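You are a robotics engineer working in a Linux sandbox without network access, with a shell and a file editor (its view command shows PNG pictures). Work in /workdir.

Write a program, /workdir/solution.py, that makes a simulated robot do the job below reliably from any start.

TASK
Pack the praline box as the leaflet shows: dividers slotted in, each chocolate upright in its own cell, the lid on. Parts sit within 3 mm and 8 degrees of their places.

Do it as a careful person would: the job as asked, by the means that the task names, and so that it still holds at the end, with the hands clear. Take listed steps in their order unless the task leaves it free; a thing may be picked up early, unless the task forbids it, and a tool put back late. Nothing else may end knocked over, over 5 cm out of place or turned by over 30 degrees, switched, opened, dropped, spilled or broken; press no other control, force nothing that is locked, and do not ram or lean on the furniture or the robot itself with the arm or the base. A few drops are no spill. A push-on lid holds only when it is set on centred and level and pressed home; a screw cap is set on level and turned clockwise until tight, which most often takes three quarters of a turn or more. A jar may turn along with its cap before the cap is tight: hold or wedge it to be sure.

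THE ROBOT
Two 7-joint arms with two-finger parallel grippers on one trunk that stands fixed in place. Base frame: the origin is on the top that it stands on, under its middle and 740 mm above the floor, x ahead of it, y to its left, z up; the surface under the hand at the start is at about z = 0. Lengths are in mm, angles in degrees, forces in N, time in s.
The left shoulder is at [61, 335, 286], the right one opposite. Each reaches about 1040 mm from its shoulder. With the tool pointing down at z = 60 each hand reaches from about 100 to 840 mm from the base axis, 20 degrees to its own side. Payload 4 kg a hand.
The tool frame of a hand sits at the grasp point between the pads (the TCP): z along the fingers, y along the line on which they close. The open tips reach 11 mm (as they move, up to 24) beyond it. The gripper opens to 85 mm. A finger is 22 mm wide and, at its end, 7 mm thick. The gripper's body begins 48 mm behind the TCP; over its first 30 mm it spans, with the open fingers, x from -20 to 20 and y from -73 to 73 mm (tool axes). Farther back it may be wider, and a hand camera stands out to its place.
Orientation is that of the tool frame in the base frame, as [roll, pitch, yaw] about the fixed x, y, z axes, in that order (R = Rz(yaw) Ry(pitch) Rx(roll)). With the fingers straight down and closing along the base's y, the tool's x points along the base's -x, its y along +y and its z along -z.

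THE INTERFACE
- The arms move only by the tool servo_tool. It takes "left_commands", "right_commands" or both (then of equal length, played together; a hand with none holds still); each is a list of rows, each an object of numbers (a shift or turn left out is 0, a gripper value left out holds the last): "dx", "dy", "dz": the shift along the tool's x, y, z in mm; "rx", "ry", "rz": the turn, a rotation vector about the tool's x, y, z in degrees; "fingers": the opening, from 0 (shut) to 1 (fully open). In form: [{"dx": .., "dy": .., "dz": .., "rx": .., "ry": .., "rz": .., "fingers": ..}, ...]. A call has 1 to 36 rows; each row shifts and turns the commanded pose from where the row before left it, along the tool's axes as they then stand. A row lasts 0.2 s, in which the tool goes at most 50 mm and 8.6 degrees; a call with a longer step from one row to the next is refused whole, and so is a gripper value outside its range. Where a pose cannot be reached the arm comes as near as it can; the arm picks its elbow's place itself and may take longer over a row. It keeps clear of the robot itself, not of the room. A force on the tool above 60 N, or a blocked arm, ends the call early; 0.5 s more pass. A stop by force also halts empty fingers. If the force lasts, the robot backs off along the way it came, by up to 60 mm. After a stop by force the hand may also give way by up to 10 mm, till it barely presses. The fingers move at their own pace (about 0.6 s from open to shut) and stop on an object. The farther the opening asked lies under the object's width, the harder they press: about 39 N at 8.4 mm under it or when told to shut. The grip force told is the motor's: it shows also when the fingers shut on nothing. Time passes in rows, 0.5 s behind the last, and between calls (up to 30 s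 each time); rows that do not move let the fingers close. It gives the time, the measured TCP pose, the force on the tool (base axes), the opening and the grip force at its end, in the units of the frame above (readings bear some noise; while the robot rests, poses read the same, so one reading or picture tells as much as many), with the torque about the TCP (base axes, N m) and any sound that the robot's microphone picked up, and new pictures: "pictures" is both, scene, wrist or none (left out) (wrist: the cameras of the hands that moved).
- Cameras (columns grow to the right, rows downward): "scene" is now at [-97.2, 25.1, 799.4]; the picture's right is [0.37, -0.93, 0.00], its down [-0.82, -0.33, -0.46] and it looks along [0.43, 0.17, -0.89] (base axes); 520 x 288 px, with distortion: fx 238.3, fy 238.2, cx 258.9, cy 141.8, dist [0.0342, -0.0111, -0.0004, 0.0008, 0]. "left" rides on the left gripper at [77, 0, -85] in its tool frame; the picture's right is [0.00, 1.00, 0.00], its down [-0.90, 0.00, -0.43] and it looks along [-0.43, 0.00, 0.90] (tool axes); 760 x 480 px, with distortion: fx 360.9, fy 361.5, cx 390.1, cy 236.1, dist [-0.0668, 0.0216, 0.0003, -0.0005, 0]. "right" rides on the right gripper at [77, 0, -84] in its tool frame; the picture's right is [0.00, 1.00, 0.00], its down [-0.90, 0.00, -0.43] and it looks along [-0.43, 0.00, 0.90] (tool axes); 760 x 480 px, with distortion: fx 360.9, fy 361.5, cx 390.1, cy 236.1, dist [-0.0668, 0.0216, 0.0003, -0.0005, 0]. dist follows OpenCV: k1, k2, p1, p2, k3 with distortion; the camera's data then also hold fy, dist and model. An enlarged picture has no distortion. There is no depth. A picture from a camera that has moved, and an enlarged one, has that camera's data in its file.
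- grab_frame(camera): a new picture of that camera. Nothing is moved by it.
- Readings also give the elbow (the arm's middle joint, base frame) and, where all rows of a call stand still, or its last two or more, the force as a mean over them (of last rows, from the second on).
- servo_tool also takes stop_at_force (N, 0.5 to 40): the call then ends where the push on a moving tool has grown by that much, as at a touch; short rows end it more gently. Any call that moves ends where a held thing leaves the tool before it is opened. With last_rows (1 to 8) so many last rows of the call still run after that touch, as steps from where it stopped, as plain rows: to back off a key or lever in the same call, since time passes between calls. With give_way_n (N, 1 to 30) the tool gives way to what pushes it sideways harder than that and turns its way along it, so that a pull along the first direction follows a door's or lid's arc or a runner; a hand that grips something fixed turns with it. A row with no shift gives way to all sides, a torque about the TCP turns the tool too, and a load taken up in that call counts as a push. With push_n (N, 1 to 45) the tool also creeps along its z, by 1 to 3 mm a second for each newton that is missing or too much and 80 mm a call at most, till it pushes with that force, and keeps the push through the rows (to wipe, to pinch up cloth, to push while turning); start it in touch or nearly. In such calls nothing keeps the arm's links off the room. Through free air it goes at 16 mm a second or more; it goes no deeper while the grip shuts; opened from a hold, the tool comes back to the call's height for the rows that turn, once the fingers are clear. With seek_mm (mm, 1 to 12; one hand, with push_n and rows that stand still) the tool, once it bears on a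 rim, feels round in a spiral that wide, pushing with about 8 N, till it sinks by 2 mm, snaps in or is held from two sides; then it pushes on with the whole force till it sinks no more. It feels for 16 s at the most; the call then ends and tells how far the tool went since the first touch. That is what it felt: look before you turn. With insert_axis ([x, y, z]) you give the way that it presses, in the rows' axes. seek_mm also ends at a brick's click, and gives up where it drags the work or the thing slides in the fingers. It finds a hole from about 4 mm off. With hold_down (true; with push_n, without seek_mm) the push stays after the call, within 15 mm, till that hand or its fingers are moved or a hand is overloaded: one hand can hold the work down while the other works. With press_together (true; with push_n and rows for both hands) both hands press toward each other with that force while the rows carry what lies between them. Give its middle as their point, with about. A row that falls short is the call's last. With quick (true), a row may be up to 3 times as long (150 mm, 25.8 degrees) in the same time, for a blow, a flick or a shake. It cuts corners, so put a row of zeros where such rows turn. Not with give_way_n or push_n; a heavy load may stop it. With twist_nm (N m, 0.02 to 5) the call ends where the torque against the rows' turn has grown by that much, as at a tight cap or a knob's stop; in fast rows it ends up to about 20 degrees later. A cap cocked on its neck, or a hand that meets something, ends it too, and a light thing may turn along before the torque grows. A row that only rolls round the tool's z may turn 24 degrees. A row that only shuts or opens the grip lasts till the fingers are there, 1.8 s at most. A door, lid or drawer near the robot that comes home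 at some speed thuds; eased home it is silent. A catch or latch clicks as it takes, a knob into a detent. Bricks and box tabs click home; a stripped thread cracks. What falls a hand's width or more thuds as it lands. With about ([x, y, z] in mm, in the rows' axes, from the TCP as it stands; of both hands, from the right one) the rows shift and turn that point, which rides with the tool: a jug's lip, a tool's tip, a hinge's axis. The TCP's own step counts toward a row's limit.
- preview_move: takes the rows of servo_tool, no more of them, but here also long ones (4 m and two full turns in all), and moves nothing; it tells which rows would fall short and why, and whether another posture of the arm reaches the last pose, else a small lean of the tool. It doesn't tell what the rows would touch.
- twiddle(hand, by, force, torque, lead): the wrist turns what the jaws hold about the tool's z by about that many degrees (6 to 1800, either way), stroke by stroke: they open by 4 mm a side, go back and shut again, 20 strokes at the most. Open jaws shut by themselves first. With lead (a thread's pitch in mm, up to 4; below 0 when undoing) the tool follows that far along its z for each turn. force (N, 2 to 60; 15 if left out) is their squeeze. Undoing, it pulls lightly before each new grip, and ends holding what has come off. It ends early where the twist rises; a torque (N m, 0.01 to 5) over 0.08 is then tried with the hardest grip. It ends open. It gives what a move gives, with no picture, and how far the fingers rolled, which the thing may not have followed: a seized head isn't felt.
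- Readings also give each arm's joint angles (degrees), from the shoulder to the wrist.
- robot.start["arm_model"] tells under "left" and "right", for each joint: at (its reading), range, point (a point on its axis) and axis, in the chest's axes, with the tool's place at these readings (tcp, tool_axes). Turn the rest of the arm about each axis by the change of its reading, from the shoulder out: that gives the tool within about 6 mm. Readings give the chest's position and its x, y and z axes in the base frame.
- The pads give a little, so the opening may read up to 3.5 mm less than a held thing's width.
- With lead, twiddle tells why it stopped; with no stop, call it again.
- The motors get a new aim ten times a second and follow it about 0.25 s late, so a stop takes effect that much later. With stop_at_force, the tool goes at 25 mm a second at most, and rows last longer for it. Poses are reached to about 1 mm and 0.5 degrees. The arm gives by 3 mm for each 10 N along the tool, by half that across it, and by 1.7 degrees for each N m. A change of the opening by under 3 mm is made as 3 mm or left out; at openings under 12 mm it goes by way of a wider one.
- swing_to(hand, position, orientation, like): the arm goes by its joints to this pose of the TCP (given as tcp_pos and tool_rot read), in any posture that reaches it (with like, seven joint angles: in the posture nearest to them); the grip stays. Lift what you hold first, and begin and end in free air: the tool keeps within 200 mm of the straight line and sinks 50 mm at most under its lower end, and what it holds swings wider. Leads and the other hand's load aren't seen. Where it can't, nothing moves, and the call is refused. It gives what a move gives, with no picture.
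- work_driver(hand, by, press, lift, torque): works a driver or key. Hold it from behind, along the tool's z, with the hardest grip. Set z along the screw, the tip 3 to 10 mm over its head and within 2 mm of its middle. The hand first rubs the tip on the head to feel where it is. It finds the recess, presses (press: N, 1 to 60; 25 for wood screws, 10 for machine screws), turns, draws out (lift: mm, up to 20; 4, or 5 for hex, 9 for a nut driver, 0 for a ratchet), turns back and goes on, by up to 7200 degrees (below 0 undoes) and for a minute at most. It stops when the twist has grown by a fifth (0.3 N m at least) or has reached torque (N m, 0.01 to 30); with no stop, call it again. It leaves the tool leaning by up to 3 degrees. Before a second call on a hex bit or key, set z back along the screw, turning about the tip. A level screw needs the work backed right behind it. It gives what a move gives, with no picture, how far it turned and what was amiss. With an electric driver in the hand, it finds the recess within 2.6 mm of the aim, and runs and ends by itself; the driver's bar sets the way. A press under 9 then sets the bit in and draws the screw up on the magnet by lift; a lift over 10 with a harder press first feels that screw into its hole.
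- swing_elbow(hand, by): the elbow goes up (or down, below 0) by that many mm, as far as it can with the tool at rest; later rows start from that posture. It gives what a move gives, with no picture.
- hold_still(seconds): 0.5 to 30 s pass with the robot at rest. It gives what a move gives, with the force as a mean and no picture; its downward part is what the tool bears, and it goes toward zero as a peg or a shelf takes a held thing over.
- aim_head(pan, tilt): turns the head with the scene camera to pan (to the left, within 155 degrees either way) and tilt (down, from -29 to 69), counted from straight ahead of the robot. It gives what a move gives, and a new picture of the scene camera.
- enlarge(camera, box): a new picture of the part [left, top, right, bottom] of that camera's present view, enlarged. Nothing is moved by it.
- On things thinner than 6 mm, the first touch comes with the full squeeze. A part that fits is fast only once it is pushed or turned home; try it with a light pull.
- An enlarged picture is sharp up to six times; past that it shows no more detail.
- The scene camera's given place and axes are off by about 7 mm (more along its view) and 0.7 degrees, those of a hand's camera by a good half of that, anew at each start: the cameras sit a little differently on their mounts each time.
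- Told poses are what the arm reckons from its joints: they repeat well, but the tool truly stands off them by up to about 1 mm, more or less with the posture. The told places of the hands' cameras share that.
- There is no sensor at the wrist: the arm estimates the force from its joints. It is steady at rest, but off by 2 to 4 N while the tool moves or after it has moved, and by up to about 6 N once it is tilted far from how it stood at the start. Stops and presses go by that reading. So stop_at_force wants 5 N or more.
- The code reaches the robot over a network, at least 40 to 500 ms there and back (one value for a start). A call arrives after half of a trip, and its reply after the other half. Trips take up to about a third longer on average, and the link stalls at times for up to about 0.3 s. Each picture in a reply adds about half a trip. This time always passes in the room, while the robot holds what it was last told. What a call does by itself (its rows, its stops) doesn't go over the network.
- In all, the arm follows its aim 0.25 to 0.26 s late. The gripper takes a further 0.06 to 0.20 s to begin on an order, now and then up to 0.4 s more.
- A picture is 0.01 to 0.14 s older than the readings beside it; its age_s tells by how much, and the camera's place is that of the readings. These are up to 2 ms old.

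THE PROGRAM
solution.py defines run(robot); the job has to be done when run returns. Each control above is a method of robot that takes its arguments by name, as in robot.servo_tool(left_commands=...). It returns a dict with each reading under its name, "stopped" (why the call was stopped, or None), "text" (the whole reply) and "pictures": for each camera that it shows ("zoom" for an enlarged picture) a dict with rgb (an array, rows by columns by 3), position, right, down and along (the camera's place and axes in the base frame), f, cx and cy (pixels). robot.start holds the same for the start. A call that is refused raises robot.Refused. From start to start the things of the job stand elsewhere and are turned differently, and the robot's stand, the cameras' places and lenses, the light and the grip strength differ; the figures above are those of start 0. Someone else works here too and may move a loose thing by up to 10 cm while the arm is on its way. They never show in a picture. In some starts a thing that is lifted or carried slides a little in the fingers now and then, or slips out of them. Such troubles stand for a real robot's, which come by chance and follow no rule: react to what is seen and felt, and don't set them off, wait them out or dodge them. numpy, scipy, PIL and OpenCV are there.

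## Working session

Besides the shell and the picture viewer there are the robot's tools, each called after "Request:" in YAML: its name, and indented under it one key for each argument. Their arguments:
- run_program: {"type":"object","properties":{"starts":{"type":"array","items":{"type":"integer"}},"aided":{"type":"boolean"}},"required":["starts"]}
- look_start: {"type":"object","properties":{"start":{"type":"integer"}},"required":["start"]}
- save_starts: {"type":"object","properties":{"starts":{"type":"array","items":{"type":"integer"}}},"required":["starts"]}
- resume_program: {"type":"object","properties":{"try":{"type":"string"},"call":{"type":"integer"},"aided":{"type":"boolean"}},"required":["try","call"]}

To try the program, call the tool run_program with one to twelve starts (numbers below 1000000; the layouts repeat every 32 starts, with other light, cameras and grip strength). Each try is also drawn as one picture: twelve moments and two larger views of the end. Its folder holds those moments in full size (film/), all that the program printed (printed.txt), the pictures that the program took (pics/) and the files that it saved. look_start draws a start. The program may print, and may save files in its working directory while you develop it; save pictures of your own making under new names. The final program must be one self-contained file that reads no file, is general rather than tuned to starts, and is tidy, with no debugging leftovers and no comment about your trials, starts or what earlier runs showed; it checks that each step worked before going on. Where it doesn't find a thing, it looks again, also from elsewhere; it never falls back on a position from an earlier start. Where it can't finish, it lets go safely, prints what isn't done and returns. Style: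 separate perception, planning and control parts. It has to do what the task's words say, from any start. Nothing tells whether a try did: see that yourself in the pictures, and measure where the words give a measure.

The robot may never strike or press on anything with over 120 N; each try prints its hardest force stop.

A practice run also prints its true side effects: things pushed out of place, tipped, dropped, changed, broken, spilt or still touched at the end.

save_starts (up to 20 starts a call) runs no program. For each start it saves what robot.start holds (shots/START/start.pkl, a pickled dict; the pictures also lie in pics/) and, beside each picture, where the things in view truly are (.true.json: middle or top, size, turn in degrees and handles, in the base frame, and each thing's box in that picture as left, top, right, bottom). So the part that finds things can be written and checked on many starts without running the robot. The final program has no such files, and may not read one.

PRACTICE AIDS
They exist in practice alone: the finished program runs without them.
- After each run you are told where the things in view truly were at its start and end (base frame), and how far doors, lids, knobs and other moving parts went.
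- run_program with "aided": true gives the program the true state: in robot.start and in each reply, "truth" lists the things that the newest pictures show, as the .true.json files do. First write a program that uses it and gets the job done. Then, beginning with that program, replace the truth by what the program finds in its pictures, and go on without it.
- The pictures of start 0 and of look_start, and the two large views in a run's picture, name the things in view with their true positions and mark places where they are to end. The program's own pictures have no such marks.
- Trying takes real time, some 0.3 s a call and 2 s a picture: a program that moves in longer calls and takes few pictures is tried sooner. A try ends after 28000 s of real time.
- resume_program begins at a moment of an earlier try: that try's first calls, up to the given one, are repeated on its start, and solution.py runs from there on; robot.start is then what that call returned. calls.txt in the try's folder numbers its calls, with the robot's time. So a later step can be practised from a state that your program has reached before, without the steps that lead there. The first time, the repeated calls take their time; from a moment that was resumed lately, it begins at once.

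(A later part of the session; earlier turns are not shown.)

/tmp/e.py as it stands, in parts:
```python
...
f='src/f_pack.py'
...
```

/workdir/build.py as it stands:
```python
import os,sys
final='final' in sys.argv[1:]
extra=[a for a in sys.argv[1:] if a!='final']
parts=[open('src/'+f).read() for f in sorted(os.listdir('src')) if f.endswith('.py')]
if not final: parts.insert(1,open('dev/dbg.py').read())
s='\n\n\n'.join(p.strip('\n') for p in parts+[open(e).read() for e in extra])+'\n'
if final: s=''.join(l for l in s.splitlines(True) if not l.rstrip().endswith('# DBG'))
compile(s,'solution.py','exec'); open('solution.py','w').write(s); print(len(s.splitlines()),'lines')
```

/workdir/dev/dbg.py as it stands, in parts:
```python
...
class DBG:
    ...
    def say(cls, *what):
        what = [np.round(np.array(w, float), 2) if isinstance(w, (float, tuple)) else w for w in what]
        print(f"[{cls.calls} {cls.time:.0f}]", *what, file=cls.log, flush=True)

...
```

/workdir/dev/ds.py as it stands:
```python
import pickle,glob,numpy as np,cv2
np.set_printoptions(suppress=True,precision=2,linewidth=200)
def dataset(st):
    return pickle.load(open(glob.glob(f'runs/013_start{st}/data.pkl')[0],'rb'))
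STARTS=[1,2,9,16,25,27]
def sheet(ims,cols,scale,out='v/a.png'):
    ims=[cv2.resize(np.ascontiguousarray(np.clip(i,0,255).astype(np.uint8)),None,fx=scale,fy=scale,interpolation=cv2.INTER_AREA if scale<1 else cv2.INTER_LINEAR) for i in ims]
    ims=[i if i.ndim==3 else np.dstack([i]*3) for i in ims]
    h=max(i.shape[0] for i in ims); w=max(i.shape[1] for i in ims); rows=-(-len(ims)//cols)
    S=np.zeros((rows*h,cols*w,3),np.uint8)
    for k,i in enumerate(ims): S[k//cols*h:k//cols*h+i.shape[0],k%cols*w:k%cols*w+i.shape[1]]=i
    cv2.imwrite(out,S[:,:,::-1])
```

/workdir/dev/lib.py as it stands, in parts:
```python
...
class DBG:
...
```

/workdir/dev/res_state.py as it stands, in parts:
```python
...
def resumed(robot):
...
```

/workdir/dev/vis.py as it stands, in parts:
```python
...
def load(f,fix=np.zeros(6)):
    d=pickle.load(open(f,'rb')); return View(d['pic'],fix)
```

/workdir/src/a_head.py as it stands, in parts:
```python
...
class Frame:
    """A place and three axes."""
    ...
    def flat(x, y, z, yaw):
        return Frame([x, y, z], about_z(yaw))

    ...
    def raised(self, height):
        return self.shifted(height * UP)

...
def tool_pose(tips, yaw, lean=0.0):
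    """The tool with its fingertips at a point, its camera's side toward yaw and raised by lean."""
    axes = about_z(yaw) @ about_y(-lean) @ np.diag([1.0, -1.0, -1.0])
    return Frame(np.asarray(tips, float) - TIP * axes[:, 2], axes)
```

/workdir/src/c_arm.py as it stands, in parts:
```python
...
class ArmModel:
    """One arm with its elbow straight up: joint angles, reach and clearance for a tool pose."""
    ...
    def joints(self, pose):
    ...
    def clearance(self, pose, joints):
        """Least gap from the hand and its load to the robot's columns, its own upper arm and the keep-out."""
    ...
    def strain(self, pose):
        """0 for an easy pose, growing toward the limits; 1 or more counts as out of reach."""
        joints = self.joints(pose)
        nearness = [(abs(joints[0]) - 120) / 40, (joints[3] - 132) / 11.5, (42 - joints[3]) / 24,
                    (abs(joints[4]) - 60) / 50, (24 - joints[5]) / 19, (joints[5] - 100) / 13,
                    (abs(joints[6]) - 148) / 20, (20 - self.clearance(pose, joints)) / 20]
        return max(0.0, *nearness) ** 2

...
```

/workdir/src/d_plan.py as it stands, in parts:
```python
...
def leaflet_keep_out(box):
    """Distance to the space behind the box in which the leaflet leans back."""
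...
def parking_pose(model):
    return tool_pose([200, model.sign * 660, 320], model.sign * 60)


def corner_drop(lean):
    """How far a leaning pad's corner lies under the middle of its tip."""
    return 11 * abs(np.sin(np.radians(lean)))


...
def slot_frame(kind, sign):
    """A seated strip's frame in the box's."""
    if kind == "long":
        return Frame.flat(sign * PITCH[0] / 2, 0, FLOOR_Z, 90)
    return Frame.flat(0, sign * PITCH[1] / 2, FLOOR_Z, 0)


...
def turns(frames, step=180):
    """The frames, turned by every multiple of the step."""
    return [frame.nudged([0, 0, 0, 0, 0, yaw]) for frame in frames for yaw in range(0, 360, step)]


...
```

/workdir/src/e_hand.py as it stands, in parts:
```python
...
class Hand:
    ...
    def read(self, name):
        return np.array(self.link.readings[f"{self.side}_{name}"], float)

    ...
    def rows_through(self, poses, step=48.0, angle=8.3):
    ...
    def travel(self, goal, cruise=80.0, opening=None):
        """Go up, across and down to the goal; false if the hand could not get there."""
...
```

View /workdir/v/a.png

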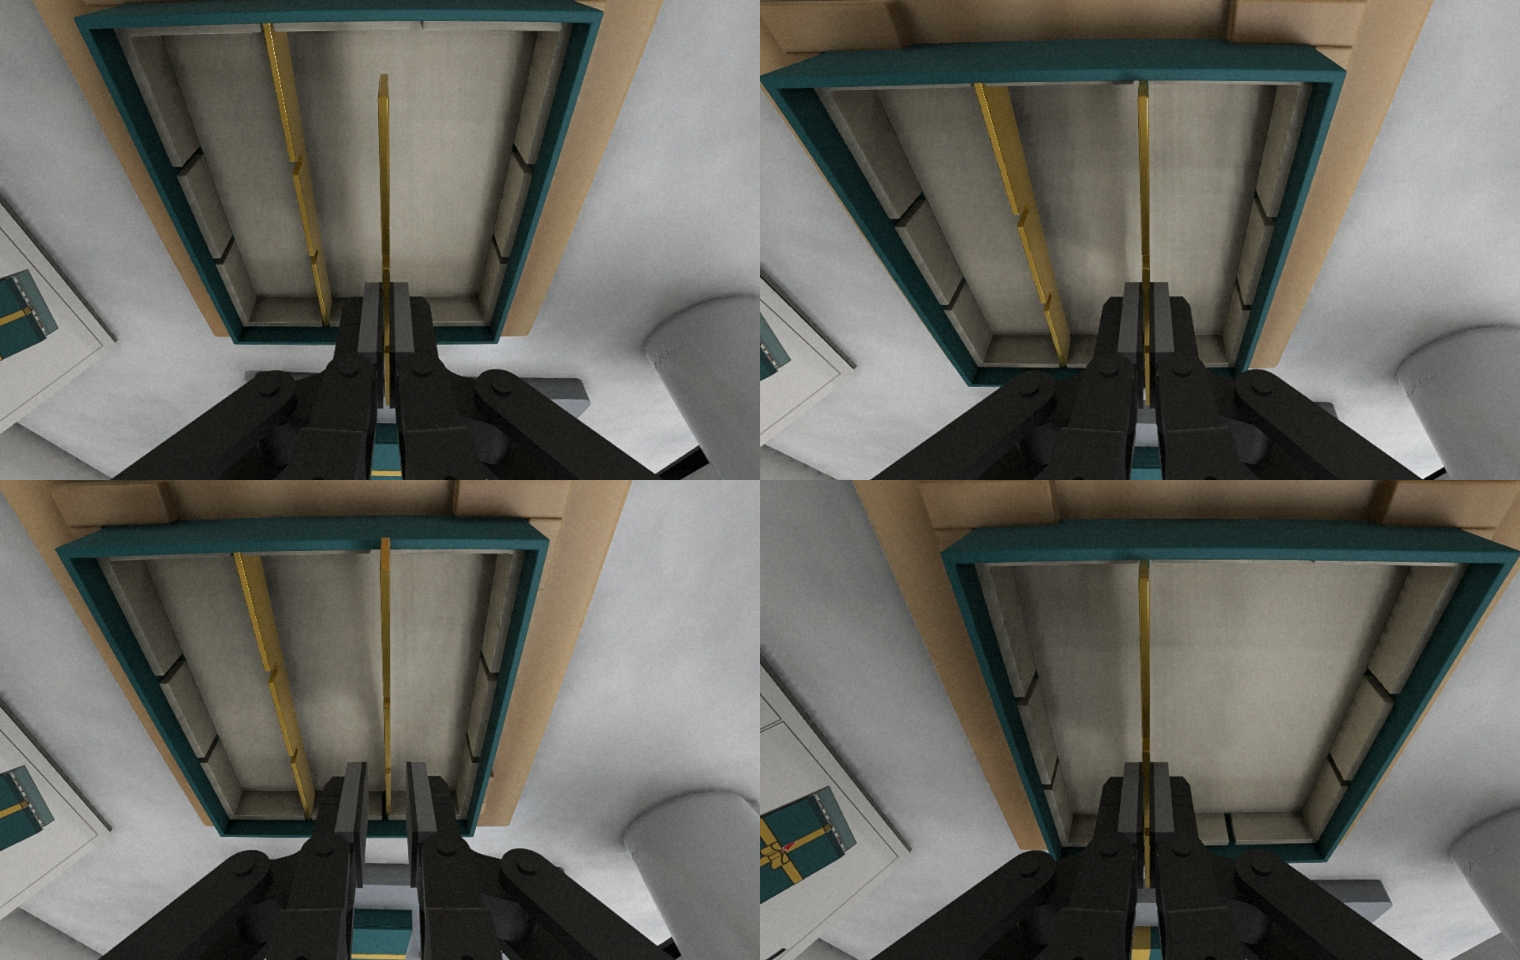

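```bash
cd /workdir; cat > dev/t32.py <<'E'
exec(open('dev/lib.py').read())
S=pickle.load(open('shots/10/start.pkl','rb'))
models={s:ArmModel(S,s) for s in('left','right')}
box=Frame.flat(325,-15,0,0)
for m in models.values(): m.keep_out=leaflet_keep_out(box)
for side,m in models.items():
  for part in turns([Frame.flat(162,324,13,78.2)]):
    for off in (0,-15,15,30,42,55,-30,-42,-55):
        row=[]
        for lean in (-40,-30,-20,-10,0,10,20,30,40,50):
            g=tool_pose([off,0,8.8+corner_drop(lean)],0,lean); p=part@g
            e=max(m.strain(p),m.strain(p.raised(50)))
            pl=min(max(m.strain(box@goal@g),m.strain((box@goal@g).raised(50))) for goal in turns([slot_frame('long',-1)]))
            row.append('%4.1f/%3.1f c%3.0f'%(min(e,9.9),min(pl,9.9),m.clearance(p,m.joints(p))))
        print(side[0],'%4.0f %3d'%(part.yaw,off),' '.join(row))
E
python3 dev/t32.py; python3 dev/mkres.py 023_start106 66 >/dev/null; cat > dev/x17.py <<'E'
def run(robot):
    p = resumed(robot)
    hand = p.hands["right"]
    hand.travel(tool_pose([200, 250, 160], 78))
    first = True
    for yaw in (78.2, -101.8):
      for off in (0, 20, 42, 55, -20, -42, -55):
        out = []
        for lean in (-30, -20, -10, 0, 10, 20, 30, 40):
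            g = Frame.flat(162, 324, 13, yaw) @ tool_pose([off, 0, 8.8 + corner_drop(lean)], 0, lean)
            rows = [r for r, _ in hand.rows_through([g.raised(120), g.raised(55), g], 1e4, 100)]
            r = robot.preview_move(right_commands=rows)
            if first or (off, lean) == (42, 0): print(r["text"]); print({k: v for k, v in r.items() if k != "text"}); first = False
            out.append("ok" if "short" not in r["text"] or "no row" in r["text"].lower() else "--")
            DBG.say(yaw, off, lean, r["text"][:300].replace("\n", " | "))
E
python3 build.py dev/res_state.py dev/x17.py
```

```text
l   78   0  1.0/0.0 c  9  2.8/0.0 c  0  5.4/0.0 c -9  8.5/0.0 c-23  9.9/0.0 c-49  9.9/0.0 c-41  7.3/0.2 c-22  4.4/0.4 c-17  2.4/0.5 c-11  2.4/0.5 c -5
l   78 -15  1.5/0.0 c -2  3.6/0.0 c-10  6.3/0.0 c-17  9.4/0.0 c-33  9.9/0.0 c-51  9.4/0.0 c-33  6.3/0.2 c-17  3.6/0.4 c -9  2.2/0.5 c -2  2.5/0.5 c  6
l   78  15  0.6/0.0 c 22  2.1/0.0 c 12  4.5/0.0 c  1  7.5/0.0 c-13  9.9/0.0 c-44  9.9/0.0 c-48  8.4/0.2 c-24  5.3/0.4 c-22  3.7/0.5 c-19  2.8/0.5 c-14
l   78  30  0.3/0.0 c 34  1.6/0.0 c 24  3.7/0.0 c 13  6.6/0.0 c -2  9.9/0.0 c-38  9.9/0.0 c-52  9.5/0.2 c-34  6.3/0.4 c-24  4.6/0.5 c-23  4.1/0.5 c-20
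l   78  42  0.2/0.0 c 45  1.2/0.0 c 34  3.1/0.0 c 23  5.8/0.0 c  7  9.2/0.0 c-31  9.9/0.0 c-54  9.9/0.2 c-42  7.2/0.4 c-22  4.8/0.5 c-24  4.7/0.6 c-23
l   78  55  0.0/0.0 c 57  0.8/0.0 c 46  2.5/0.0 c 34  5.1/0.0 c 16  8.5/0.0 c-23  9.9/0.0 c-53  9.9/0.2 c-51  8.2/0.4 c-21  5.0/0.5 c-22  4.7/0.6 c-24
l   78 -30  2.4/0.0 c-11  4.4/0.0 c-17  7.3/0.0 c-22  9.9/0.0 c-41  9.9/0.0 c-49  8.5/0.1 c-23  5.4/0.2 c -9  2.8/0.4 c  0  2.0/0.5 c 10  2.3/0.8 c 18
l   78 -42  3.5/0.0 c-17  5.1/0.0 c-22  8.2/0.0 c-24  9.9/0.0 c-47  9.9/0.0 c-46  7.7/0.1 c-15  4.6/0.2 c -1  2.3/0.4 c  7  2.2/0.5 c 18  2.3/1.2 c 28
l   78 -55  4.4/0.0 c-22  6.0/0.0 c-24  9.1/0.0 c-30  9.9/0.0 c-51  9.9/0.0 c-40  6.9/0.1 c -6  3.9/0.2 c  5  2.2/0.4 c 12  2.4/0.4 c 25  2.4/1.8 c 39
l -102   0  2.4/0.0 c-11  4.4/0.0 c-17  7.3/0.0 c-22  9.9/0.0 c-41  9.9/0.0 c-49  8.5/0.0 c-23  5.4/0.2 c -9  2.8/0.4 c  0  2.0/0.5 c  9  2.3/0.5 c 18
l -102 -15  3.7/0.0 c-19  5.3/0.0 c-22  8.4/0.0 c-24  9.9/0.0 c-48  9.9/0.0 c-44  7.5/0.0 c-13  4.5/0.2 c  1  2.1/0.4 c  8  2.2/0.5 c 19  2.3/0.5 c 30
l -102  15  1.5/0.0 c -2  3.6/0.0 c -9  6.3/0.0 c-17  9.4/0.0 c-33  9.9/0.0 c-51  9.4/0.0 c-33  6.3/0.2 c-17  3.6/0.4 c-10  2.2/0.5 c -2  2.5/0.5 c  6
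l -102  30  1.0/0.0 c 10  2.8/0.0 c  0  5.4/0.0 c -9  8.5/0.0 c-23  9.9/0.0 c-49  9.9/0.0 c-41  7.3/0.2 c-22  4.4/0.4 c-17  2.4/0.5 c-11  2.4/0.5 c -5
l -102  42  0.7/0.0 c 19  2.3/0.0 c  9  4.6/0.0 c -1  7.7/0.0 c-15  9.9/0.0 c-46  9.9/0.0 c-47  8.2/0.2 c-24  5.1/0.4 c-22  3.5/0.5 c-17  2.6/0.6 c-12
l -102  55  0.4/0.0 c 30  1.7/0.0 c 20  3.9/0.0 c  9  6.9/0.0 c -6  9.9/0.0 c-40  9.9/0.0 c-51  9.1/0.2 c-30  6.0/0.4 c-24  4.4/0.5 c-22  3.7/0.6 c-18
l -102 -30  4.6/0.0 c-23  6.3/0.0 c-24  9.5/0.0 c-34  9.9/0.0 c-52  9.9/0.0 c-38  6.6/0.1 c -2  3.7/0.2 c  5  2.3/0.4 c 14  2.5/0.5 c 28  2.5/0.8 c 44
l -102 -42  4.8/0.0 c-24  7.2/0.0 c-22  9.9/0.0 c-42  9.9/0.0 c-54  9.2/0.0 c-31  5.8/0.1 c  4  3.1/0.2 c  9  2.5/0.4 c 21  2.5/0.5 c 37  2.5/1.2 c 54
l -102 -55  5.0/0.0 c-22  8.2/0.0 c-21  9.9/0.0 c-51  9.9/0.0 c-53  8.5/0.0 c-23  5.1/0.1 c  6  2.5/0.2 c 15  2.3/0.4 c 29  2.3/0.4 c 46  2.4/1.8 c 65
r   78   0  6.5/0.0 c  9  3.8/0.0 c  0  3.1/0.0 c -9  3.3/0.0 c-16  4.4/0.0 c-22  4.8/0.1 c-24  4.4/0.2 c-22  3.5/0.4 c-17  4.8/0.5 c-11  5.2/0.5 c -5
r   78 -15  6.5/0.0 c -2  3.9/0.0 c-10  3.4/0.0 c-17  4.4/0.0 c-22  4.8/0.0 c-24  4.4/0.1 c-22  3.4/0.2 c-17  2.2/0.4 c -9  4.8/0.5 c -2  5.2/0.5 c  6
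r   78  15  6.5/0.0 c 22  3.8/0.0 c 12  3.1/0.0 c  1  3.1/0.0 c -8  3.3/0.0 c-16  4.4/0.0 c-22  4.8/0.2 c-24  4.5/0.4 c-22  4.6/0.5 c-19  5.2/0.6 c-14
r   78  30  6.4/0.0 c 34  3.8/0.0 c 24  3.1/0.0 c 13  3.1/0.0 c  2  2.0/0.0 c -8  3.3/0.0 c-16  4.3/0.2 c-22  4.8/0.4 c-24  4.6/0.5 c-23  5.1/0.6 c-20
r   78  42  6.4/0.0 c 45  3.8/0.0 c 34  3.1/0.0 c 23  3.1/0.0 c 11  1.0/0.0 c  0  2.2/0.0 c-10  3.5/0.2 c-17  4.4/0.4 c-22  4.8/0.5 c-24  5.1/0.6 c-23
r   78  55  6.4/0.0 c 57  3.7/0.0 c 46  3.1/0.0 c 34  3.1/0.0 c 22  1.0/0.0 c 10  1.1/0.0 c -1  2.3/0.2 c-11  3.5/0.4 c-17  4.4/0.6 c-22  5.1/0.6 c-24
r   78 -30  6.5/0.0 c-11  3.9/0.0 c-17  4.4/0.0 c-22  4.8/0.0 c-24  4.4/0.0 c-22  3.3/0.1 c-16  2.0/0.1 c -9  1.2/0.4 c  0  4.9/0.5 c 10  5.2/0.5 c 18
r   78 -42  6.5/0.0 c-17  4.3/0.0 c-22  4.8/0.0 c-24  4.5/0.0 c-22  3.5/0.0 c-18  2.2/0.1 c-10  1.1/0.1 c -1  1.3/0.4 c  7  5.0/0.5 c 18  5.2/0.5 c 28
r   78 -55  6.6/0.0 c-22  4.8/0.0 c-24  4.6/0.0 c-23  3.7/0.0 c-18  2.4/0.0 c-11  1.2/0.1 c -1  0.6/0.1 c  5  1.4/0.4 c 12  5.0/0.5 c 25  5.2/0.6 c 39
r -102   0  4.8/0.0 c-11  3.5/0.0 c-17  4.4/0.0 c-22  4.8/0.0 c-24  4.4/0.0 c-22  3.3/0.1 c-16  3.1/0.2 c -9  3.8/0.4 c  0  6.5/0.5 c  9  9.7/0.5 c 18
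r -102 -15  4.6/0.0 c-19  4.5/0.0 c-22  4.8/0.0 c-24  4.4/0.0 c-22  3.3/0.0 c-16  3.1/0.1 c -8  3.1/0.2 c  1  3.8/0.4 c  8  6.5/0.5 c 19  9.7/0.5 c 30
r -102  15  4.8/0.0 c -2  2.2/0.0 c -9  3.4/0.0 c-17  4.4/0.0 c-22  4.8/0.0 c-24  4.4/0.0 c-22  3.4/0.2 c-17  3.9/0.4 c-10  6.5/0.5 c -2  9.7/0.6 c  6
r -102  30  4.9/0.0 c 10  1.2/0.0 c  0  2.0/0.0 c -9  3.3/0.0 c-16  4.4/0.0 c-22  4.8/0.0 c-24  4.4/0.2 c-22  3.9/0.4 c-17  6.5/0.5 c-11  9.7/0.6 c -5
r -102  42  5.0/0.0 c 19  1.3/0.0 c  9  1.7/0.0 c -1  2.2/0.0 c-10  3.5/0.0 c-18  4.5/0.0 c-22  4.8/0.2 c-24  4.3/0.4 c-22  6.5/0.5 c-17  9.7/0.6 c-12
r -102  55  5.0/0.0 c 30  1.4/0.0 c 20  1.6/0.0 c  9  1.9/0.0 c -1  2.4/0.0 c-11  3.7/0.0 c-18  4.6/0.2 c-23  4.8/0.4 c-24  6.6/0.6 c-22  9.7/0.6 c-18
r -102 -30  4.6/0.0 c-23  4.8/0.0 c-24  4.3/0.0 c-22  3.3/0.0 c-16  2.1/0.0 c -8  3.1/0.1 c  2  3.1/0.1 c  5  3.8/0.4 c 14  6.4/0.5 c 28  9.7/0.5 c 44
r -102 -42  4.8/0.0 c-24  4.4/0.0 c-22  3.5/0.0 c-17  2.2/0.0 c-10  2.1/0.0 c  0  3.1/0.1 c  4  3.1/0.1 c  9  3.8/0.4 c 21  6.4/0.5 c 37  9.7/0.5 c 54
r -102 -55  4.4/0.0 c-22  3.5/0.0 c-17  2.3/0.0 c-11  2.1/0.0 c -1  2.1/0.0 c  3  3.1/0.1 c  6  3.1/0.1 c 15  3.7/0.4 c 29  6.4/0.5 c 46  9.7/0.6 c 65
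1564 linesTraceback (most recent call last):
  File "/workdir/dev/mkres.py", line 6, in <module>
    S=pickle.load(open(f'runs/{run}/start.pkl','rb'))
                  ~~~~^^^^^^^^^^^^^^^^^^^^^^^^^^^^^^
FileNotFoundError: [Errno 2] No such file or directory: 'runs/023_start106/start.pkl'

During handling of the above exception, another exception occurred:

Traceback (most recent call last):
  File "/workdir/dev/mkres.py", line 8, in <module>
    S=pickle.load(open(f'shots/{st}/start.pkl','rb'))
                  ~~~~^^^^^^^^^^^^^^^^^^^^^^^^^^^^^^
FileNotFoundError: [Errno 2] No such file or directory: 'shots/106/start.pkl'
```

Request:
resume_program:
  try: "023_start106"
  call: 66
  aided: true

```text
start 106: the program ran to its end; ended at 185 s after 113 calls; force stops 0; side effects: none; picture: runs/024_start106/film.png
truly, at the start (base frame, mm): long divider strip middle [163.0, 325.0, 22.0], turned -102.0 degrees; long divider strip middle [196.0, 319.0, 22.0], turned -102.0 degrees; short divider strip middle [228.0, 312.0, 22.0], turned -102.0 degrees; short divider strip middle [260.0, 306.0, 22.0], turned -102.0 degrees; ribboned lid middle [361.0, 285.0, 38.0], turned -102.0 degrees; cherry bonbon middle [279.0, -285.0, 16.0], turned -82.0 degrees; pistachio praline middle [303.0, -443.0, 16.0], turned -42.0 degrees; white truffle middle [291.0, -364.0, 16.0], turned -2.0 degrees; hazelnut praline middle [370.0, -352.0, 16.0], turned 38.0 degrees; foil bonbon middle [382.0, -432.0, 16.0], turned 78.0 degrees; hazelnut praline middle [358.0, -273.0, 16.0], turned 118.0 degrees; white truffle middle [222.0, -375.0, 16.0], turned 158.0 degrees; pistachio praline middle [233.0, -454.0, 16.0], turned -162.0 degrees; cherry bonbon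 middle [210.0, -295.0, 16.0], turned -122.0 degrees; praline leaflet middle [603.0, -101.0, 133.0], turned -92.0 degrees; praline box middle [325.0, -15.0, 34.0], turned -90.0 degrees
truly, at the end (base frame, mm): long divider strip middle [163.0, 325.0, 22.0], turned -102.0 degrees; long divider strip middle [347.0, -14.0, 31.0], turned -90.0 degrees; short divider strip middle [228.0, 312.0, 22.0], turned -102.0 degrees; short divider strip middle [260.0, 306.0, 22.0], turned -102.0 degrees; ribboned lid middle [361.0, 285.0, 38.0], turned -102.0 degrees; cherry bonbon middle [279.0, -285.0, 16.0], turned -82.0 degrees; pistachio praline middle [303.0, -443.0, 16.0], turned -42.0 degrees; hazelnut praline middle [370.0, -352.0, 16.0], turned 38.0 degrees; foil bonbon middle [382.0, -432.0, 16.0], turned 78.0 degrees; hazelnut praline middle [358.0, -273.0, 16.0], turned 118.0 degrees; cherry bonbon middle [210.0, -295.0, 16.0], turned -122.0 degrees; divider board middle [293.0, 299.0, 10.0], turned -102.0 degrees; praline box middle [325.0, -14.0, 34.0], turned -90.0 degrees; packing jig middle [325.0, -15.0, 13.0], turned -90.0 degrees
m would meet the other arm; short by 20.0 mm and 60.0 degrees; no clear posture reaches the last pose from here; it does with the tool turned by [3.0, 15.0, 0.0] degrees about the base axes)', 'truth': [{'name': 'long divider strip', 'centre': [163.0, 325.0, 22.0], 'size': [150.0, 3.0, 18.0], 'yaw': -102.0, 'tilt': 0, 'foot_top_z': [13.0, 31.0]}, {'name': 'long divider strip', 'centre': [347.0, -14.0, 31.0], 'size': [150.0, 3.0, 18.0], 'yaw': -90.0, 'tilt': 0, 'foot_top_z': [22.0, 40.0]}, {'name': 'short divider strip', 'centre': [228.0, 312.0, 22.0], 'size': [138.0, 3.0, 18.0], 'yaw': -102.0, 'tilt': 0, 'foot_top_z': [13.0, 31.0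]}, {'name': 'short divider strip', 'centre': [260.0, 306.0, 22.0], 'size': [138.0, 3.0, 18.0], 'yaw': -102.0, 'tilt': 0, 'foot_top_z': [13.0, 31.0]}, {'name': 'ribboned lid', 'centre': [361.0, 285.0, 38.0], 'size': [164.0, 152.0, 36.0], 'yaw': -102.0, 'tilt': 0, 'foot_top_z': [20.0, 56.0]}, {'name': 'cherry bonbon', 'centre': [279.0, -285.0, 16.0], 'size': [29.0, 29.0, 23.0], 'yaw': -82.0, 'tilt': 0, 'foot_top_z': [4.0, 27.0]}, {'name': 'pistachio praline', 'centre': [303.0, -443.0, 16.0], 'size': [29.0, 29.0, 23.0], 'yaw': -42.0, 'tilt': 0, 'foot_top_z': [4.0, 27.0]}, {'name': 'white truffle', 'centre': [291.0, -364.0, 16.0], 'size': [29.0, 29.0, 23.0], 'yaw': -2.0, 'tilt': 0, 'foot_top_z': [4.0, 27.0]}, {'name': 'hazelnut praline', 'centre': [370.0, -352.0, 16.0], 'size': [29.0, 29.0, 23.0], 'yaw': 38.0, 'tilt': 0, 'foot_top_z': [4.0, 27.0]}, {'name': 'foil bonbon', 'centre': [382.0, -432.0, 16.0], 'size': [29.0, 29.0, 23.0], 'yaw': 78.0, 'tilt': 0, 'foot_top_z': [4.0, 27.0]}, {'name': 'hazelnut praline', 'centre': [358.0, -273.0, 16.0], 'size': [29.0, 29.0, 23.0], 'yaw': 118.0, 'tilt': 0, 'foot_top_z': [4.0, 27.0]}, {'name': 'white truffle', 'centre': [222.0, -375.0, 16.0], 'size': [29.0, 29.0, 23.0], 'yaw': 158.0, 'tilt': 0, 'foot_top_z': [4.0, 27.0]}, {'name': 'pistachio praline', 'centre': [233.0, -454.0, 16.0], 'size': [29.0, 29.0, 23.0], 'yaw': -162.0, 'tilt': 0, 'foot_top_z': [4.0, 27.0]}, {'name': 'cherry bonbon', 'centre': [210.0, -295.0, 16.0], 'size': [29.0, 29.0, 23.0], 'yaw': -122.0, 'tilt': 0, 'foot_top_z': [4.0, 27.0]}, {'name': 'divider board', 'centre': [293.0, 299.0, 10.0], 'size': [270.0, 300.0, 20.0], 'yaw': -102.0, 'tilt': 0, 'foot_top_z': [0.0, 20.0]}, {'name': 'praline box', 'centre': [325.0, -14.0, 34.0], 'size': [157.0, 145.0, 32.0], 'yaw': -90.0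, 'tilt': 0, 'foot_top_z': [18.0, 50.0]}], 'pictures': {}}
```

```bash
cd /workdir; head -c 900 runs/024_start106/printed.txt; echo; grep -E "\] 78.2 (0|42|55|-42|-55) " runs/024_start106/log.txt | sed -E 's/^\[[0-9 ]+\] //; s/degrees/d/g; s/no clear posture reaches the last pose from here/NOPOST/; s/about the base axes//' | cut -c1-250 | head -42
```

```text
right hand would fall short: row 1, 2, 3 (row 1: the arm is stretched; short by 52.0 mm and 16.0 degrees; no clear posture reaches the last pose from here)
{'stopped': None, 'right hand would fall short': 'row 1, 2, 3 (row 1: the arm is stretched; short by 52.0 mm and 16.0 degrees; no clear posture reaches the last pose from here)', 'truth': [{'name': 'long divider strip', 'centre': [163.0, 325.0, 22.0], 'size': [150.0, 3.0, 18.0], 'yaw': -102.0, 'tilt': 0, 'foot_top_z': [13.0, 31.0]}, {'name': 'long divider strip', 'centre': [347.0, -14.0, 31.0], 'size': [150.0, 3.0, 18.0], 'yaw': -90.0, 'tilt': 0, 'foot_top_z': [22.0, 40.0]}, {'name': 'short divider strip', 'centre': [228.0, 312.0, 22.0], 'size': [138.0, 3.0, 18.0], 'yaw': -102.0, 'tilt': 0, 'foot_top_z': [13.0, 31.0]}, {'name': 'short divider strip', 'centre': [260.0, 306.0, 22.0], 'size': [138.0, 3.0, 18.0], 'yaw': -102.0, 'tilt': 0,
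78.2 0 -30 right hand would fall short: row 1, 2, 3 (row 1: the arm is stretched; short by 52.0 mm and 16.0 d; NOPOST)
78.2 0 -20 right hand would fall short: row 1, 2, 3 (row 1: the arm would meet the other arm; short by 42.0 mm and 9.0 d; NOPOST; it does with the tool turned by [25.0, 15.0, -7.0] d )
78.2 0 -10 right hand would fall short: row 1, 2, 3 (row 1: the arm would meet the other arm; short by 40.0 mm and 5.0 d; NOPOST; it does with the tool turned by [25.0, 16.0, -4.0] d )
78.2 0 0 right hand would fall short: row 1, 2, 3 (row 1: the arm would meet the other arm; short by 39.0 mm and 0.0 d; NOPOST; it does with the tool turned by [6.0, 29.0, 0.0] d )
78.2 0 10 right hand would fall short: row 1, 2, 3 (row 1: the arm would meet the other arm; short by 37.0 mm and 5.0 d; NOPOST; it does with the tool turned by [6.0, 29.0, 5.0] d )
78.2 0 20 right hand would fall short: row 1, 2, 3 (row 1: the arm would meet the other arm; short by 33.0 mm and 9.0 d; NOPOST; it does with the tool turned by [6.0, 28.0, 10.0] d )
78.2 0 30 right hand would fall short: row 1, 2, 3 (row 1: the arm would meet the other arm; short by 26.0 mm and 11.0 d; NOPOST; it does with the tool turned by [3.0, 13.0, 7.0] d )
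78.2 0 40 right hand would fall short: row 1, 2, 3 (row 1: the arm would meet the other arm; short by 17.0 mm and 9.0 d; NOPOST; it does with the tool turned by [2.0, 11.0, 10.0] d )
78.2 42 -30 right hand would fall short: row 1, 2, 3 (row 1: the arm is stretched; short by 80.0 mm and 18.0 d; NOPOST)
78.2 42 -20 right hand would fall short: row 1, 2, 3 (row 1: the arm is stretched; short by 64.0 mm and 10.0 d; NOPOST)
78.2 42 -10 right hand would fall short: row 1, 2, 3 (row 1: the arm would meet the other arm; short by 53.0 mm and 4.0 d; NOPOST; it does with the tool turned by [25.0, 16.0, -4.0] d )
78.2 42 0 right hand would fall short: row 1, 2, 3 (row 1: the arm would meet the other arm; short by 55.0 mm and 0.0 d; NOPOST; it does with the tool turned by [13.0, 8.0, 0.0] d )
78.2 42 10 right hand would fall short: row 1, 2, 3 (row 1: the arm would meet the other arm; short by 53.0 mm and 4.0 d; NOPOST; it does with the tool turned by [3.0, 14.0, 3.0] d )
78.2 42 20 right hand would fall short: row 1, 2, 3 (row 1: the arm would meet the other arm; short by 52.0 mm and 10.0 d; NOPOST; it does with the tool turned by [6.0, 28.0, 10.0] d )
78.2 42 30 right hand would fall short: row 1, 2, 3 (row 1: the arm would meet the other arm; short by 50.0 mm and 14.0 d; NOPOST; it does with the tool turned by [5.0, 25.0, 15.0] d )
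78.2 42 40 right hand would fall short: row 1, 2, 3 (row 1: the arm would meet the other arm; short by 47.0 mm and 18.0 d; NOPOST; it does with the tool turned by [5.0, 23.0, 19.0] d )
78.2 55 -30 right hand would fall short: row 1, 2, 3 (row 1: the arm is stretched; short by 89.0 mm and 19.0 d; NOPOST)
78.2 55 -20 right hand would fall short: row 1, 2, 3 (row 1: the arm is stretched; short by 74.0 mm and 11.0 d; NOPOST; it does with the tool turned by [29.0, -6.0, 0.0] d )
78.2 55 -10 right hand would fall short: row 1, 2, 3 (row 1: joint 4 at its end (1 is at the shoulder); short by 50.0 mm and 3.0 d; NOPOST; it does with the tool turned by [25.0, 16.0, -4.0] d )
78.2 55 0 right hand would fall short: row 1, 2, 3 (row 1: the arm would meet the other arm; short by 58.0 mm and 0.0 d; another posture of the arm reaches the last pose)
78.2 55 10 right hand would fall short: row 1, 2, 3 (row 1: the arm would meet the other arm; short by 57.0 mm and 4.0 d; NOPOST; it does with the tool turned by [3.0, 14.0, 3.0] d )
78.2 55 20 right hand would fall short: row 1, 2, 3 (row 1: the arm would meet the other arm; short by 57.0 mm and 10.0 d; NOPOST; it does with the tool turned by [3.0, 14.0, 5.0] d )
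78.2 55 30 right hand would fall short: row 1, 2, 3 (row 1: the arm would meet the other arm; short by 56.0 mm and 14.0 d; NOPOST; it does with the tool turned by [5.0, 25.0, 15.0] d )
78.2 55 40 right hand would fall short: row 1, 2, 3 (row 1: the arm would meet the other arm; short by 53.0 mm and 18.0 d; NOPOST; it does with the tool turned by [5.0, 23.0, 19.0] d )
78.2 -42 -30 right hand would fall short: row 1, 2, 3 (row 1: the arm is stretched; short by 28.0 mm and 13.0 d; NOPOST; it does with the tool turned by [25.0, 14.0, -11.0] d )
78.2 -42 -20 right hand would fall short: row 1, 2, 3 (row 1: the arm would meet the other arm; short by 28.0 mm and 9.0 d; NOPOST; it does with the tool turned by [25.0, 15.0, -7.0] d )
78.2 -42 -10 right hand would fall short: row 1, 2, 3 (row 1: the arm would meet the other arm; short by 25.0 mm and 4.0 d; NOPOST; it does with the tool turned by [6.0, 29.0, -5.0] d )
78.2 -42 0 right hand would fall short: row 1, 2, 3 (row 1: the arm would meet the other arm; short by 22.0 mm and 0.0 d; NOPOST; it does with the tool turned by [3.0, 15.0, 0.0] d )
78.2 -42 10 right hand would fall short: row 1, 2, 3 (row 1: the arm would meet the other arm; short by 16.0 mm and 3.0 d; NOPOST; it does with the tool turned by [3.0, 14.0, 3.0] d )
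78.2 -42 20 right hand would fall short: row 1, 2, 3 (row 1: the arm would meet the other arm; short by 4.0 mm and 1.0 d; another posture of the arm reaches the last pose)
78.2 -42 30 every row is in reach
78.2 -42 40 every row is in reach
78.2 -55 -30 right hand would fall short: row 1, 2, 3 (row 1: the arm would meet the other arm; short by 26.0 mm and 13.0 d; NOPOST; it does with the tool turned by [25.0, 14.0, -11.0] d )
78.2 -55 -20 right hand would fall short: row 1, 2, 3 (row 1: the arm would meet the other arm; short by 24.0 mm and 9.0 d; NOPOST; it does with the tool turned by [25.0, 15.0, -7.0] d )
78.2 -55 -10 right hand would fall short: row 1, 2, 3 (row 1: the arm would meet the other arm; short by 21.0 mm and 4.0 d; NOPOST; it does with the tool turned by [3.0, 14.0, -3.0] d )
78.2 -55 0 right hand would fall short: row 1, 2, 3 (row 1: the arm would meet the other arm; short by 16.0 mm and 0.0 d; NOPOST; it does with the tool turned by [3.0, 15.0, 0.0] d )
78.2 -55 10 right hand would fall short: row 1, 2, 3 (row 1: the arm would meet the other arm; short by 9.0 mm and 2.0 d; NOPOST; it does with the tool turned by [3.0, 14.0, 3.0] d )
78.2 -55 20 right hand would fall short: row 2, 3 (row 2: the arm would meet the other arm; short by 53.0 mm and 0.0 d; another posture of the arm reaches the last pose)
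78.2 -55 30 every row is in reach
78.2 -55 40 every row is in reach
```

```bash
cd /workdir; cat > dev/t33.py <<'E'
exec(open('dev/lib.py').read())
S=pickle.load(open('shots/10/start.pkl','rb'))
print(np.array(S['arm_model']['left']['range']).T)
models={s:ArmModel(S,s) for s in('left','right')}
m=models['right']
for off,lean in ((-42,20),(-42,25),(-42,30),(-42,40),(-55,25),(-55,30),(-30,30),(42,0)):
    p=Frame.flat(162,324,13,78.2)@tool_pose([off,0,8.8+corner_drop(lean)],0,lean)
    print(off,lean,m.joints(p),m.joints(p.raised(55)),m.clearance(p,m.joints(p)))
m=models['left']
for yaw in (78.2,-101.8):
  for off,lean in ((-42,30),(-42,40),(-55,40),(-55,50)):
    p=Frame.flat(162,324,13,yaw)@tool_pose([off,0,8.8+corner_drop(lean)],0,lean)
    print(off,lean,m.joints(p),m.joints(p.raised(55)),m.clearance(p,m.joints(p)))
print(m.joints(parking_pose(m)))
L=pickle.load(open('dev/lay.pkl','rb'))
for st in range(32):
    lid=next(t for t in L[st] if 'lid' in t['name']); f=Frame.flat(*lid['centre'],lid['yaw']+90); p=f.out([-202,0,0])
    print(st,p[:2].round(),lid['yaw'],round(np.hypot(p[0]-60,p[1]-330)),end=' | ')
E
python3 dev/t33.py
```

```text
[[-175. -126. -175.    2. -175. -117. -175.]
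 [ 175.  126.  175.  145.  175.  117.  175.]]
-42 20 [82.01 46.07  0.   93.62  3.74 20.4  -7.08] [82.01 40.67  0.   91.71  2.8  27.69 -6.06] -0.5454541474062893
-42 25 [ 82.22  44.92   0.    99.58   9.19  10.69 -12.67] [82.22 39.05  0.   97.9   5.45 18.18 -8.82] 4.384841294803408
-42 30 [ 82.45  44.44   0.   105.09  75.78   2.19 -79.45] [ 82.45  38.05   0.   103.69  14.35   8.59 -17.88] 7.34782436703432
-42 40 [  82.94   45.69    0.    114.69  171.27   20.5  -175.45] [  82.94   38.16    0.    114.02  165.74   12.46 -169.7 ] 17.895008290409535
-55 25 [ 82.33  43.9    0.   102.28  11.17   9.04 -14.78] [ 82.33  37.85   0.   100.59   6.08  16.7   -9.57] 7.528323182366648
-55 30 [  82.57   43.53    0.    107.71  118.14    2.48 -121.95] [ 82.57  36.94   0.   106.29  17.75   7.18 -21.41] 12.194004988163869
-30 30 [ 82.34  45.31   0.   102.63  44.3    2.96 -47.84] [ 82.34  39.1    0.   101.24  12.07   9.93 -15.48] 0.4701650601638505
42 0 [80.94 70.79  0.   32.05 -0.   77.16 -2.74] [80.94 68.35  0.   27.43 -0.   84.22 -2.74] 0.00875878177639322
-42 30 [ 74.16  35.45   0.   149.27  32.06  25.9  174.99] [  74.16   21.32    0.    146.7    20.72   40.96 -171.55] 7.34782436703432
-42 40 [ 79.    42.26   0.   141.71  24.84  36.36 177.4 ] [  79.     30.29    0.    140.75   19.47   48.36 -175.37] 17.895008290409535
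-55 40 [ 80.06  42.14   0.   139.52  22.51  38.47 179.02] [  80.06   30.72    0.    138.6    18.1    50.05 -174.86] 25.39419307088673
-55 50 [ 82.85  49.65   0.   131.99  19.42  48.44 179.28] [  82.85   39.54    0.    132.45   17.13   57.61 -176.93] 39.26897407013281
-42 30 [-53.8   35.2    0.   144.35 -24.08  30.41 179.63] [-53.8   22.79   0.   142.08 -17.24  44.19 171.1 ] 20.696250850857652
-42 40 [-57.69  42.12   0.   136.65 -20.01  41.15 179.35] [-57.69  31.37   0.   135.78 -16.56  52.2  174.34] 36.59047609437715
-55 40 [-58.56  42.22   0.   134.42 -18.4   43.18 178.35] [-58.56  31.92   0.   133.58 -15.52  53.84 174.02] 46.103464183283705
-55 50 [-60.88  49.73   0.   126.81 -16.52  53.31 178.72] [-60.88  40.43   0.   127.23 -14.99  61.85 175.86] 65.14323875145524
[-66.99   6.6    0.    92.78   0.    80.62   6.99]
0 [185. 543.] -93.0 247 | 1 [110. 624.] -110.0 298 | 2 [136.  88.] -89.0 253 | 3 [ 92. 625.] -109.0 296 | 4 [159. 320.] -82.0 99 | 5 [133. 112.] -99.0 230 | 6 [127. 108.] -94.0 232 | 7 [169. 319.] -85.0 109 | 8 [179. 281.] -88.0 129 | 9 [205.  62.] -84.0 305 | 10 [163. 327.] -102.0 103 | 11 [126. 118.] -102.0 222 | 12 [158. 530.] -93.0 222 | 13 [215. 385.] -86.0 165 | 14 [201. 314.] -94.0 142 | 15 [151.  63.] -88.0 282 | 16 [130.  86.] -79.0 253 | 17 [190. 471.] -80.0 192 | 18 [202. 352.] -90.0 144 | 19 [162. 459.] -78.0 165 | 20 [ 63. 607.] -107.0 277 | 21 [142. 132.] -93.0 215 | 22 [194. 283.] -84.0 142 | 23 [209. 386.] -84.0 159 | 24 [192. 318.] -93.0 133 | 25 [147.  62.] -79.0 281 | 26 [204. 501.] -76.0 224 | 27 [199. 407.] -79.0 159 | 28 [200. 364.] -86.0 145 | 29 [153. 521.] -89.0 213 | 30 [209. 494.] -97.0 221 | 31 [152. 133.] -88.0 218 | 
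```

```bash
cd /workdir; grep -h -E "plan (long|short)" runs/023_start*/log.txt | cut -d']' -f2- | awk '{print $2,$3,$4,$5,$6,$(NF-1)}' | sort | uniq -c | sort -k4,4n | tail -14; grep -h SHORT runs/023_start*/log.txt | cut -c1-150 | grep -v "\[3[0-9]\." | head -30
```

```text
      3 long right 0.13 [0. 0. 5.0
      1 long right 0.14 [0. 0. 5.0
      1 short right 0.14 [ 0. 15.0
      1 short right 0.17 [ 0. 15.0
      1 long right 0.19 [ 0. 10.0
      2 long left 0.23 [ 0. -15.0
      1 short left 0.26 [0. 0. 5.0
      1 long right 0.65 [30. 0. -20.0
      1 long right 0.71 [30. 0. -20.0
      1 long right 1.05 [42. 0. 0.0
      1 long right 2.44 [42. 0. 0.0
      1 long right 3.42 [42. 0. 0.0
      1 long right 4.38 [42. 0. 0.0
      1 long right 5.43 [42. 0. 0.0
[128 210] SHORT right [44.67 13.5 ] None [-175.3  -66.3  -85.3  112.4  -66.7   85.   121.2] [-46.95  29.94   0.   113.32  -0.    36.74  46.95]
[364 598] SHORT right [3.37 0.23] None [ 10.3  25.3 -13.1 124.8  10.9  30.7  10.4] [ 20.53  24.92   0.   125.32  -0.    29.76  21.44]
[375 612] SHORT right [4.28 0.36] None [ 23.8  24.1   4.8 125.5  -3.9  30.1 -58.2] [ 20.25  24.83   0.   125.51  -0.    29.66 -62.33]
[136 223] SHORT right [3.82 0.66] None [-34.1  36.3 -77.4 123.6  44.3  56.1  86.1] [ 19.98  13.78   0.   125.28   0.    40.94 135.23]
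[8 25] SHORT right [3.26 0.6 ] None [-18.  -10.6 -42.5 110.   -1.5  65.9 -23.9] [ 34.27  -7.93   0.   110.57   7.92  66.75 -36.73]
[23 59] SHORT left [3.15 0.45] None [-17.8  -9.4 -42.4 109.5  -0.8  66.  -24.8] [ 34.31  -7.97   0.   110.59   7.93  66.79 -36.76]
[85 172] SHORT right [13.91  0.  ] None [ 80.4  63.2  11.2  18.9 -10.   98.5   2.8] [ 78.86  64.38   0.    13.74   0.1  102.07   0.66]
[95 190] SHORT right [109.5   0. ] None [ 82.7  63.5  14.8  36.2 -13.6  81.6   5.3] [ 78.78  64.32   0.    13.9   -0.2  101.99   0.28]
[107 213] SHORT right [18.43  0.  ] None [ 81.7  62.2  16.7  22.2 -14.6  96.5   3.7] [ 78.92  63.96   0.    14.68   0.2  101.46   0.22]
[117 232] SHORT right [12.01  0.22] None [ 81.9  62.1  19.7  21.3 -17.5  97.5   4.5] [78.88 62.73  0.   17.42  0.2  99.65  0.56]
[295 607] SHORT right [3.89 0.32] None [-12.    9.1  65.5  94.2  -8.4  81.7  18.5] [-67.     6.61   0.    92.81  -0.    80.59   7.  ]
[361 686] SHORT left [3.66 0.25] None [ 57.6  48.9  -0.8  72.6   0.9  58.3 -16.6] [ 57.98  49.12   0.    72.89   0.    57.99 -15.85]
[19 51] SHORT left [3.3 0.2] None [-18.7 -10.6 -42.9 110.   -1.8  66.  -23.8] [ 34.34  -7.97   0.   110.61   7.94  66.77 -36.8 ]
[106 214] SHORT left [4.2  0.59] None [ 19.5  25.4  -3.8 127.4  -1.   32.5 -22.2] [ 22.95  25.74   0.   127.77  -3.35  31.34 -20.36]
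[560 1078] SHORT right [3.22 0.19] None [-14.  -12.6  64.7 134.9   0.4  57.7 122.3] [-88.1   -3.78   0.   133.76 -10.99  59.46 139.48]
[669 1282] SHORT right [3.53 0.21] None [ 70.1  48.9  14.4  75.9 -12.9  56.6 -10.9] [ 62.61  48.92   0.    75.57  -0.    55.51 -20.06]
[682 1305] SHORT right [3.98 0.24] None [ 50.9  50.7 -29.9  79.1  27.3  57.6 136.2] [ 66.63  46.71   0.    80.5   -0.    52.79 155.98]
[29 69] SHORT right [3.35 0.27] None [  75.1   39.1    6.3   88.5   11.4   57.4 -114.1] [  71.41   38.94    0.     88.03   15.58   58.57 -117.53]
[80 159] SHORT right [3.08 0.24] None [ 35.8  28.5 -20.8 106.6   6.4  38.7  31.7] [ 50.57  26.48   0.   106.89 -10.02  39.3   46.75]
[182 330] SHORT right [3.28 0.32] None [-24.6   7.2  48.7  93.8  -5.2  81.3  13.8] [-67.02   6.6    0.    92.8   -0.    80.6    7.02]
[127 221] SHORT right [22.61  0.28] None [-175.3  -68.1  -84.8  110.2  -67.6   86.9  105.9] [-42.43  30.7    0.   111.8   -0.    37.5   42.43]
[236 429] SHORT left [3.16 0.4 ] None [  23.4    4.7  -72.7  128.7   21.9   53.3 -109.4] [  93.54    0.06    0.    130.13   16.6    51.82 -104.07]
```

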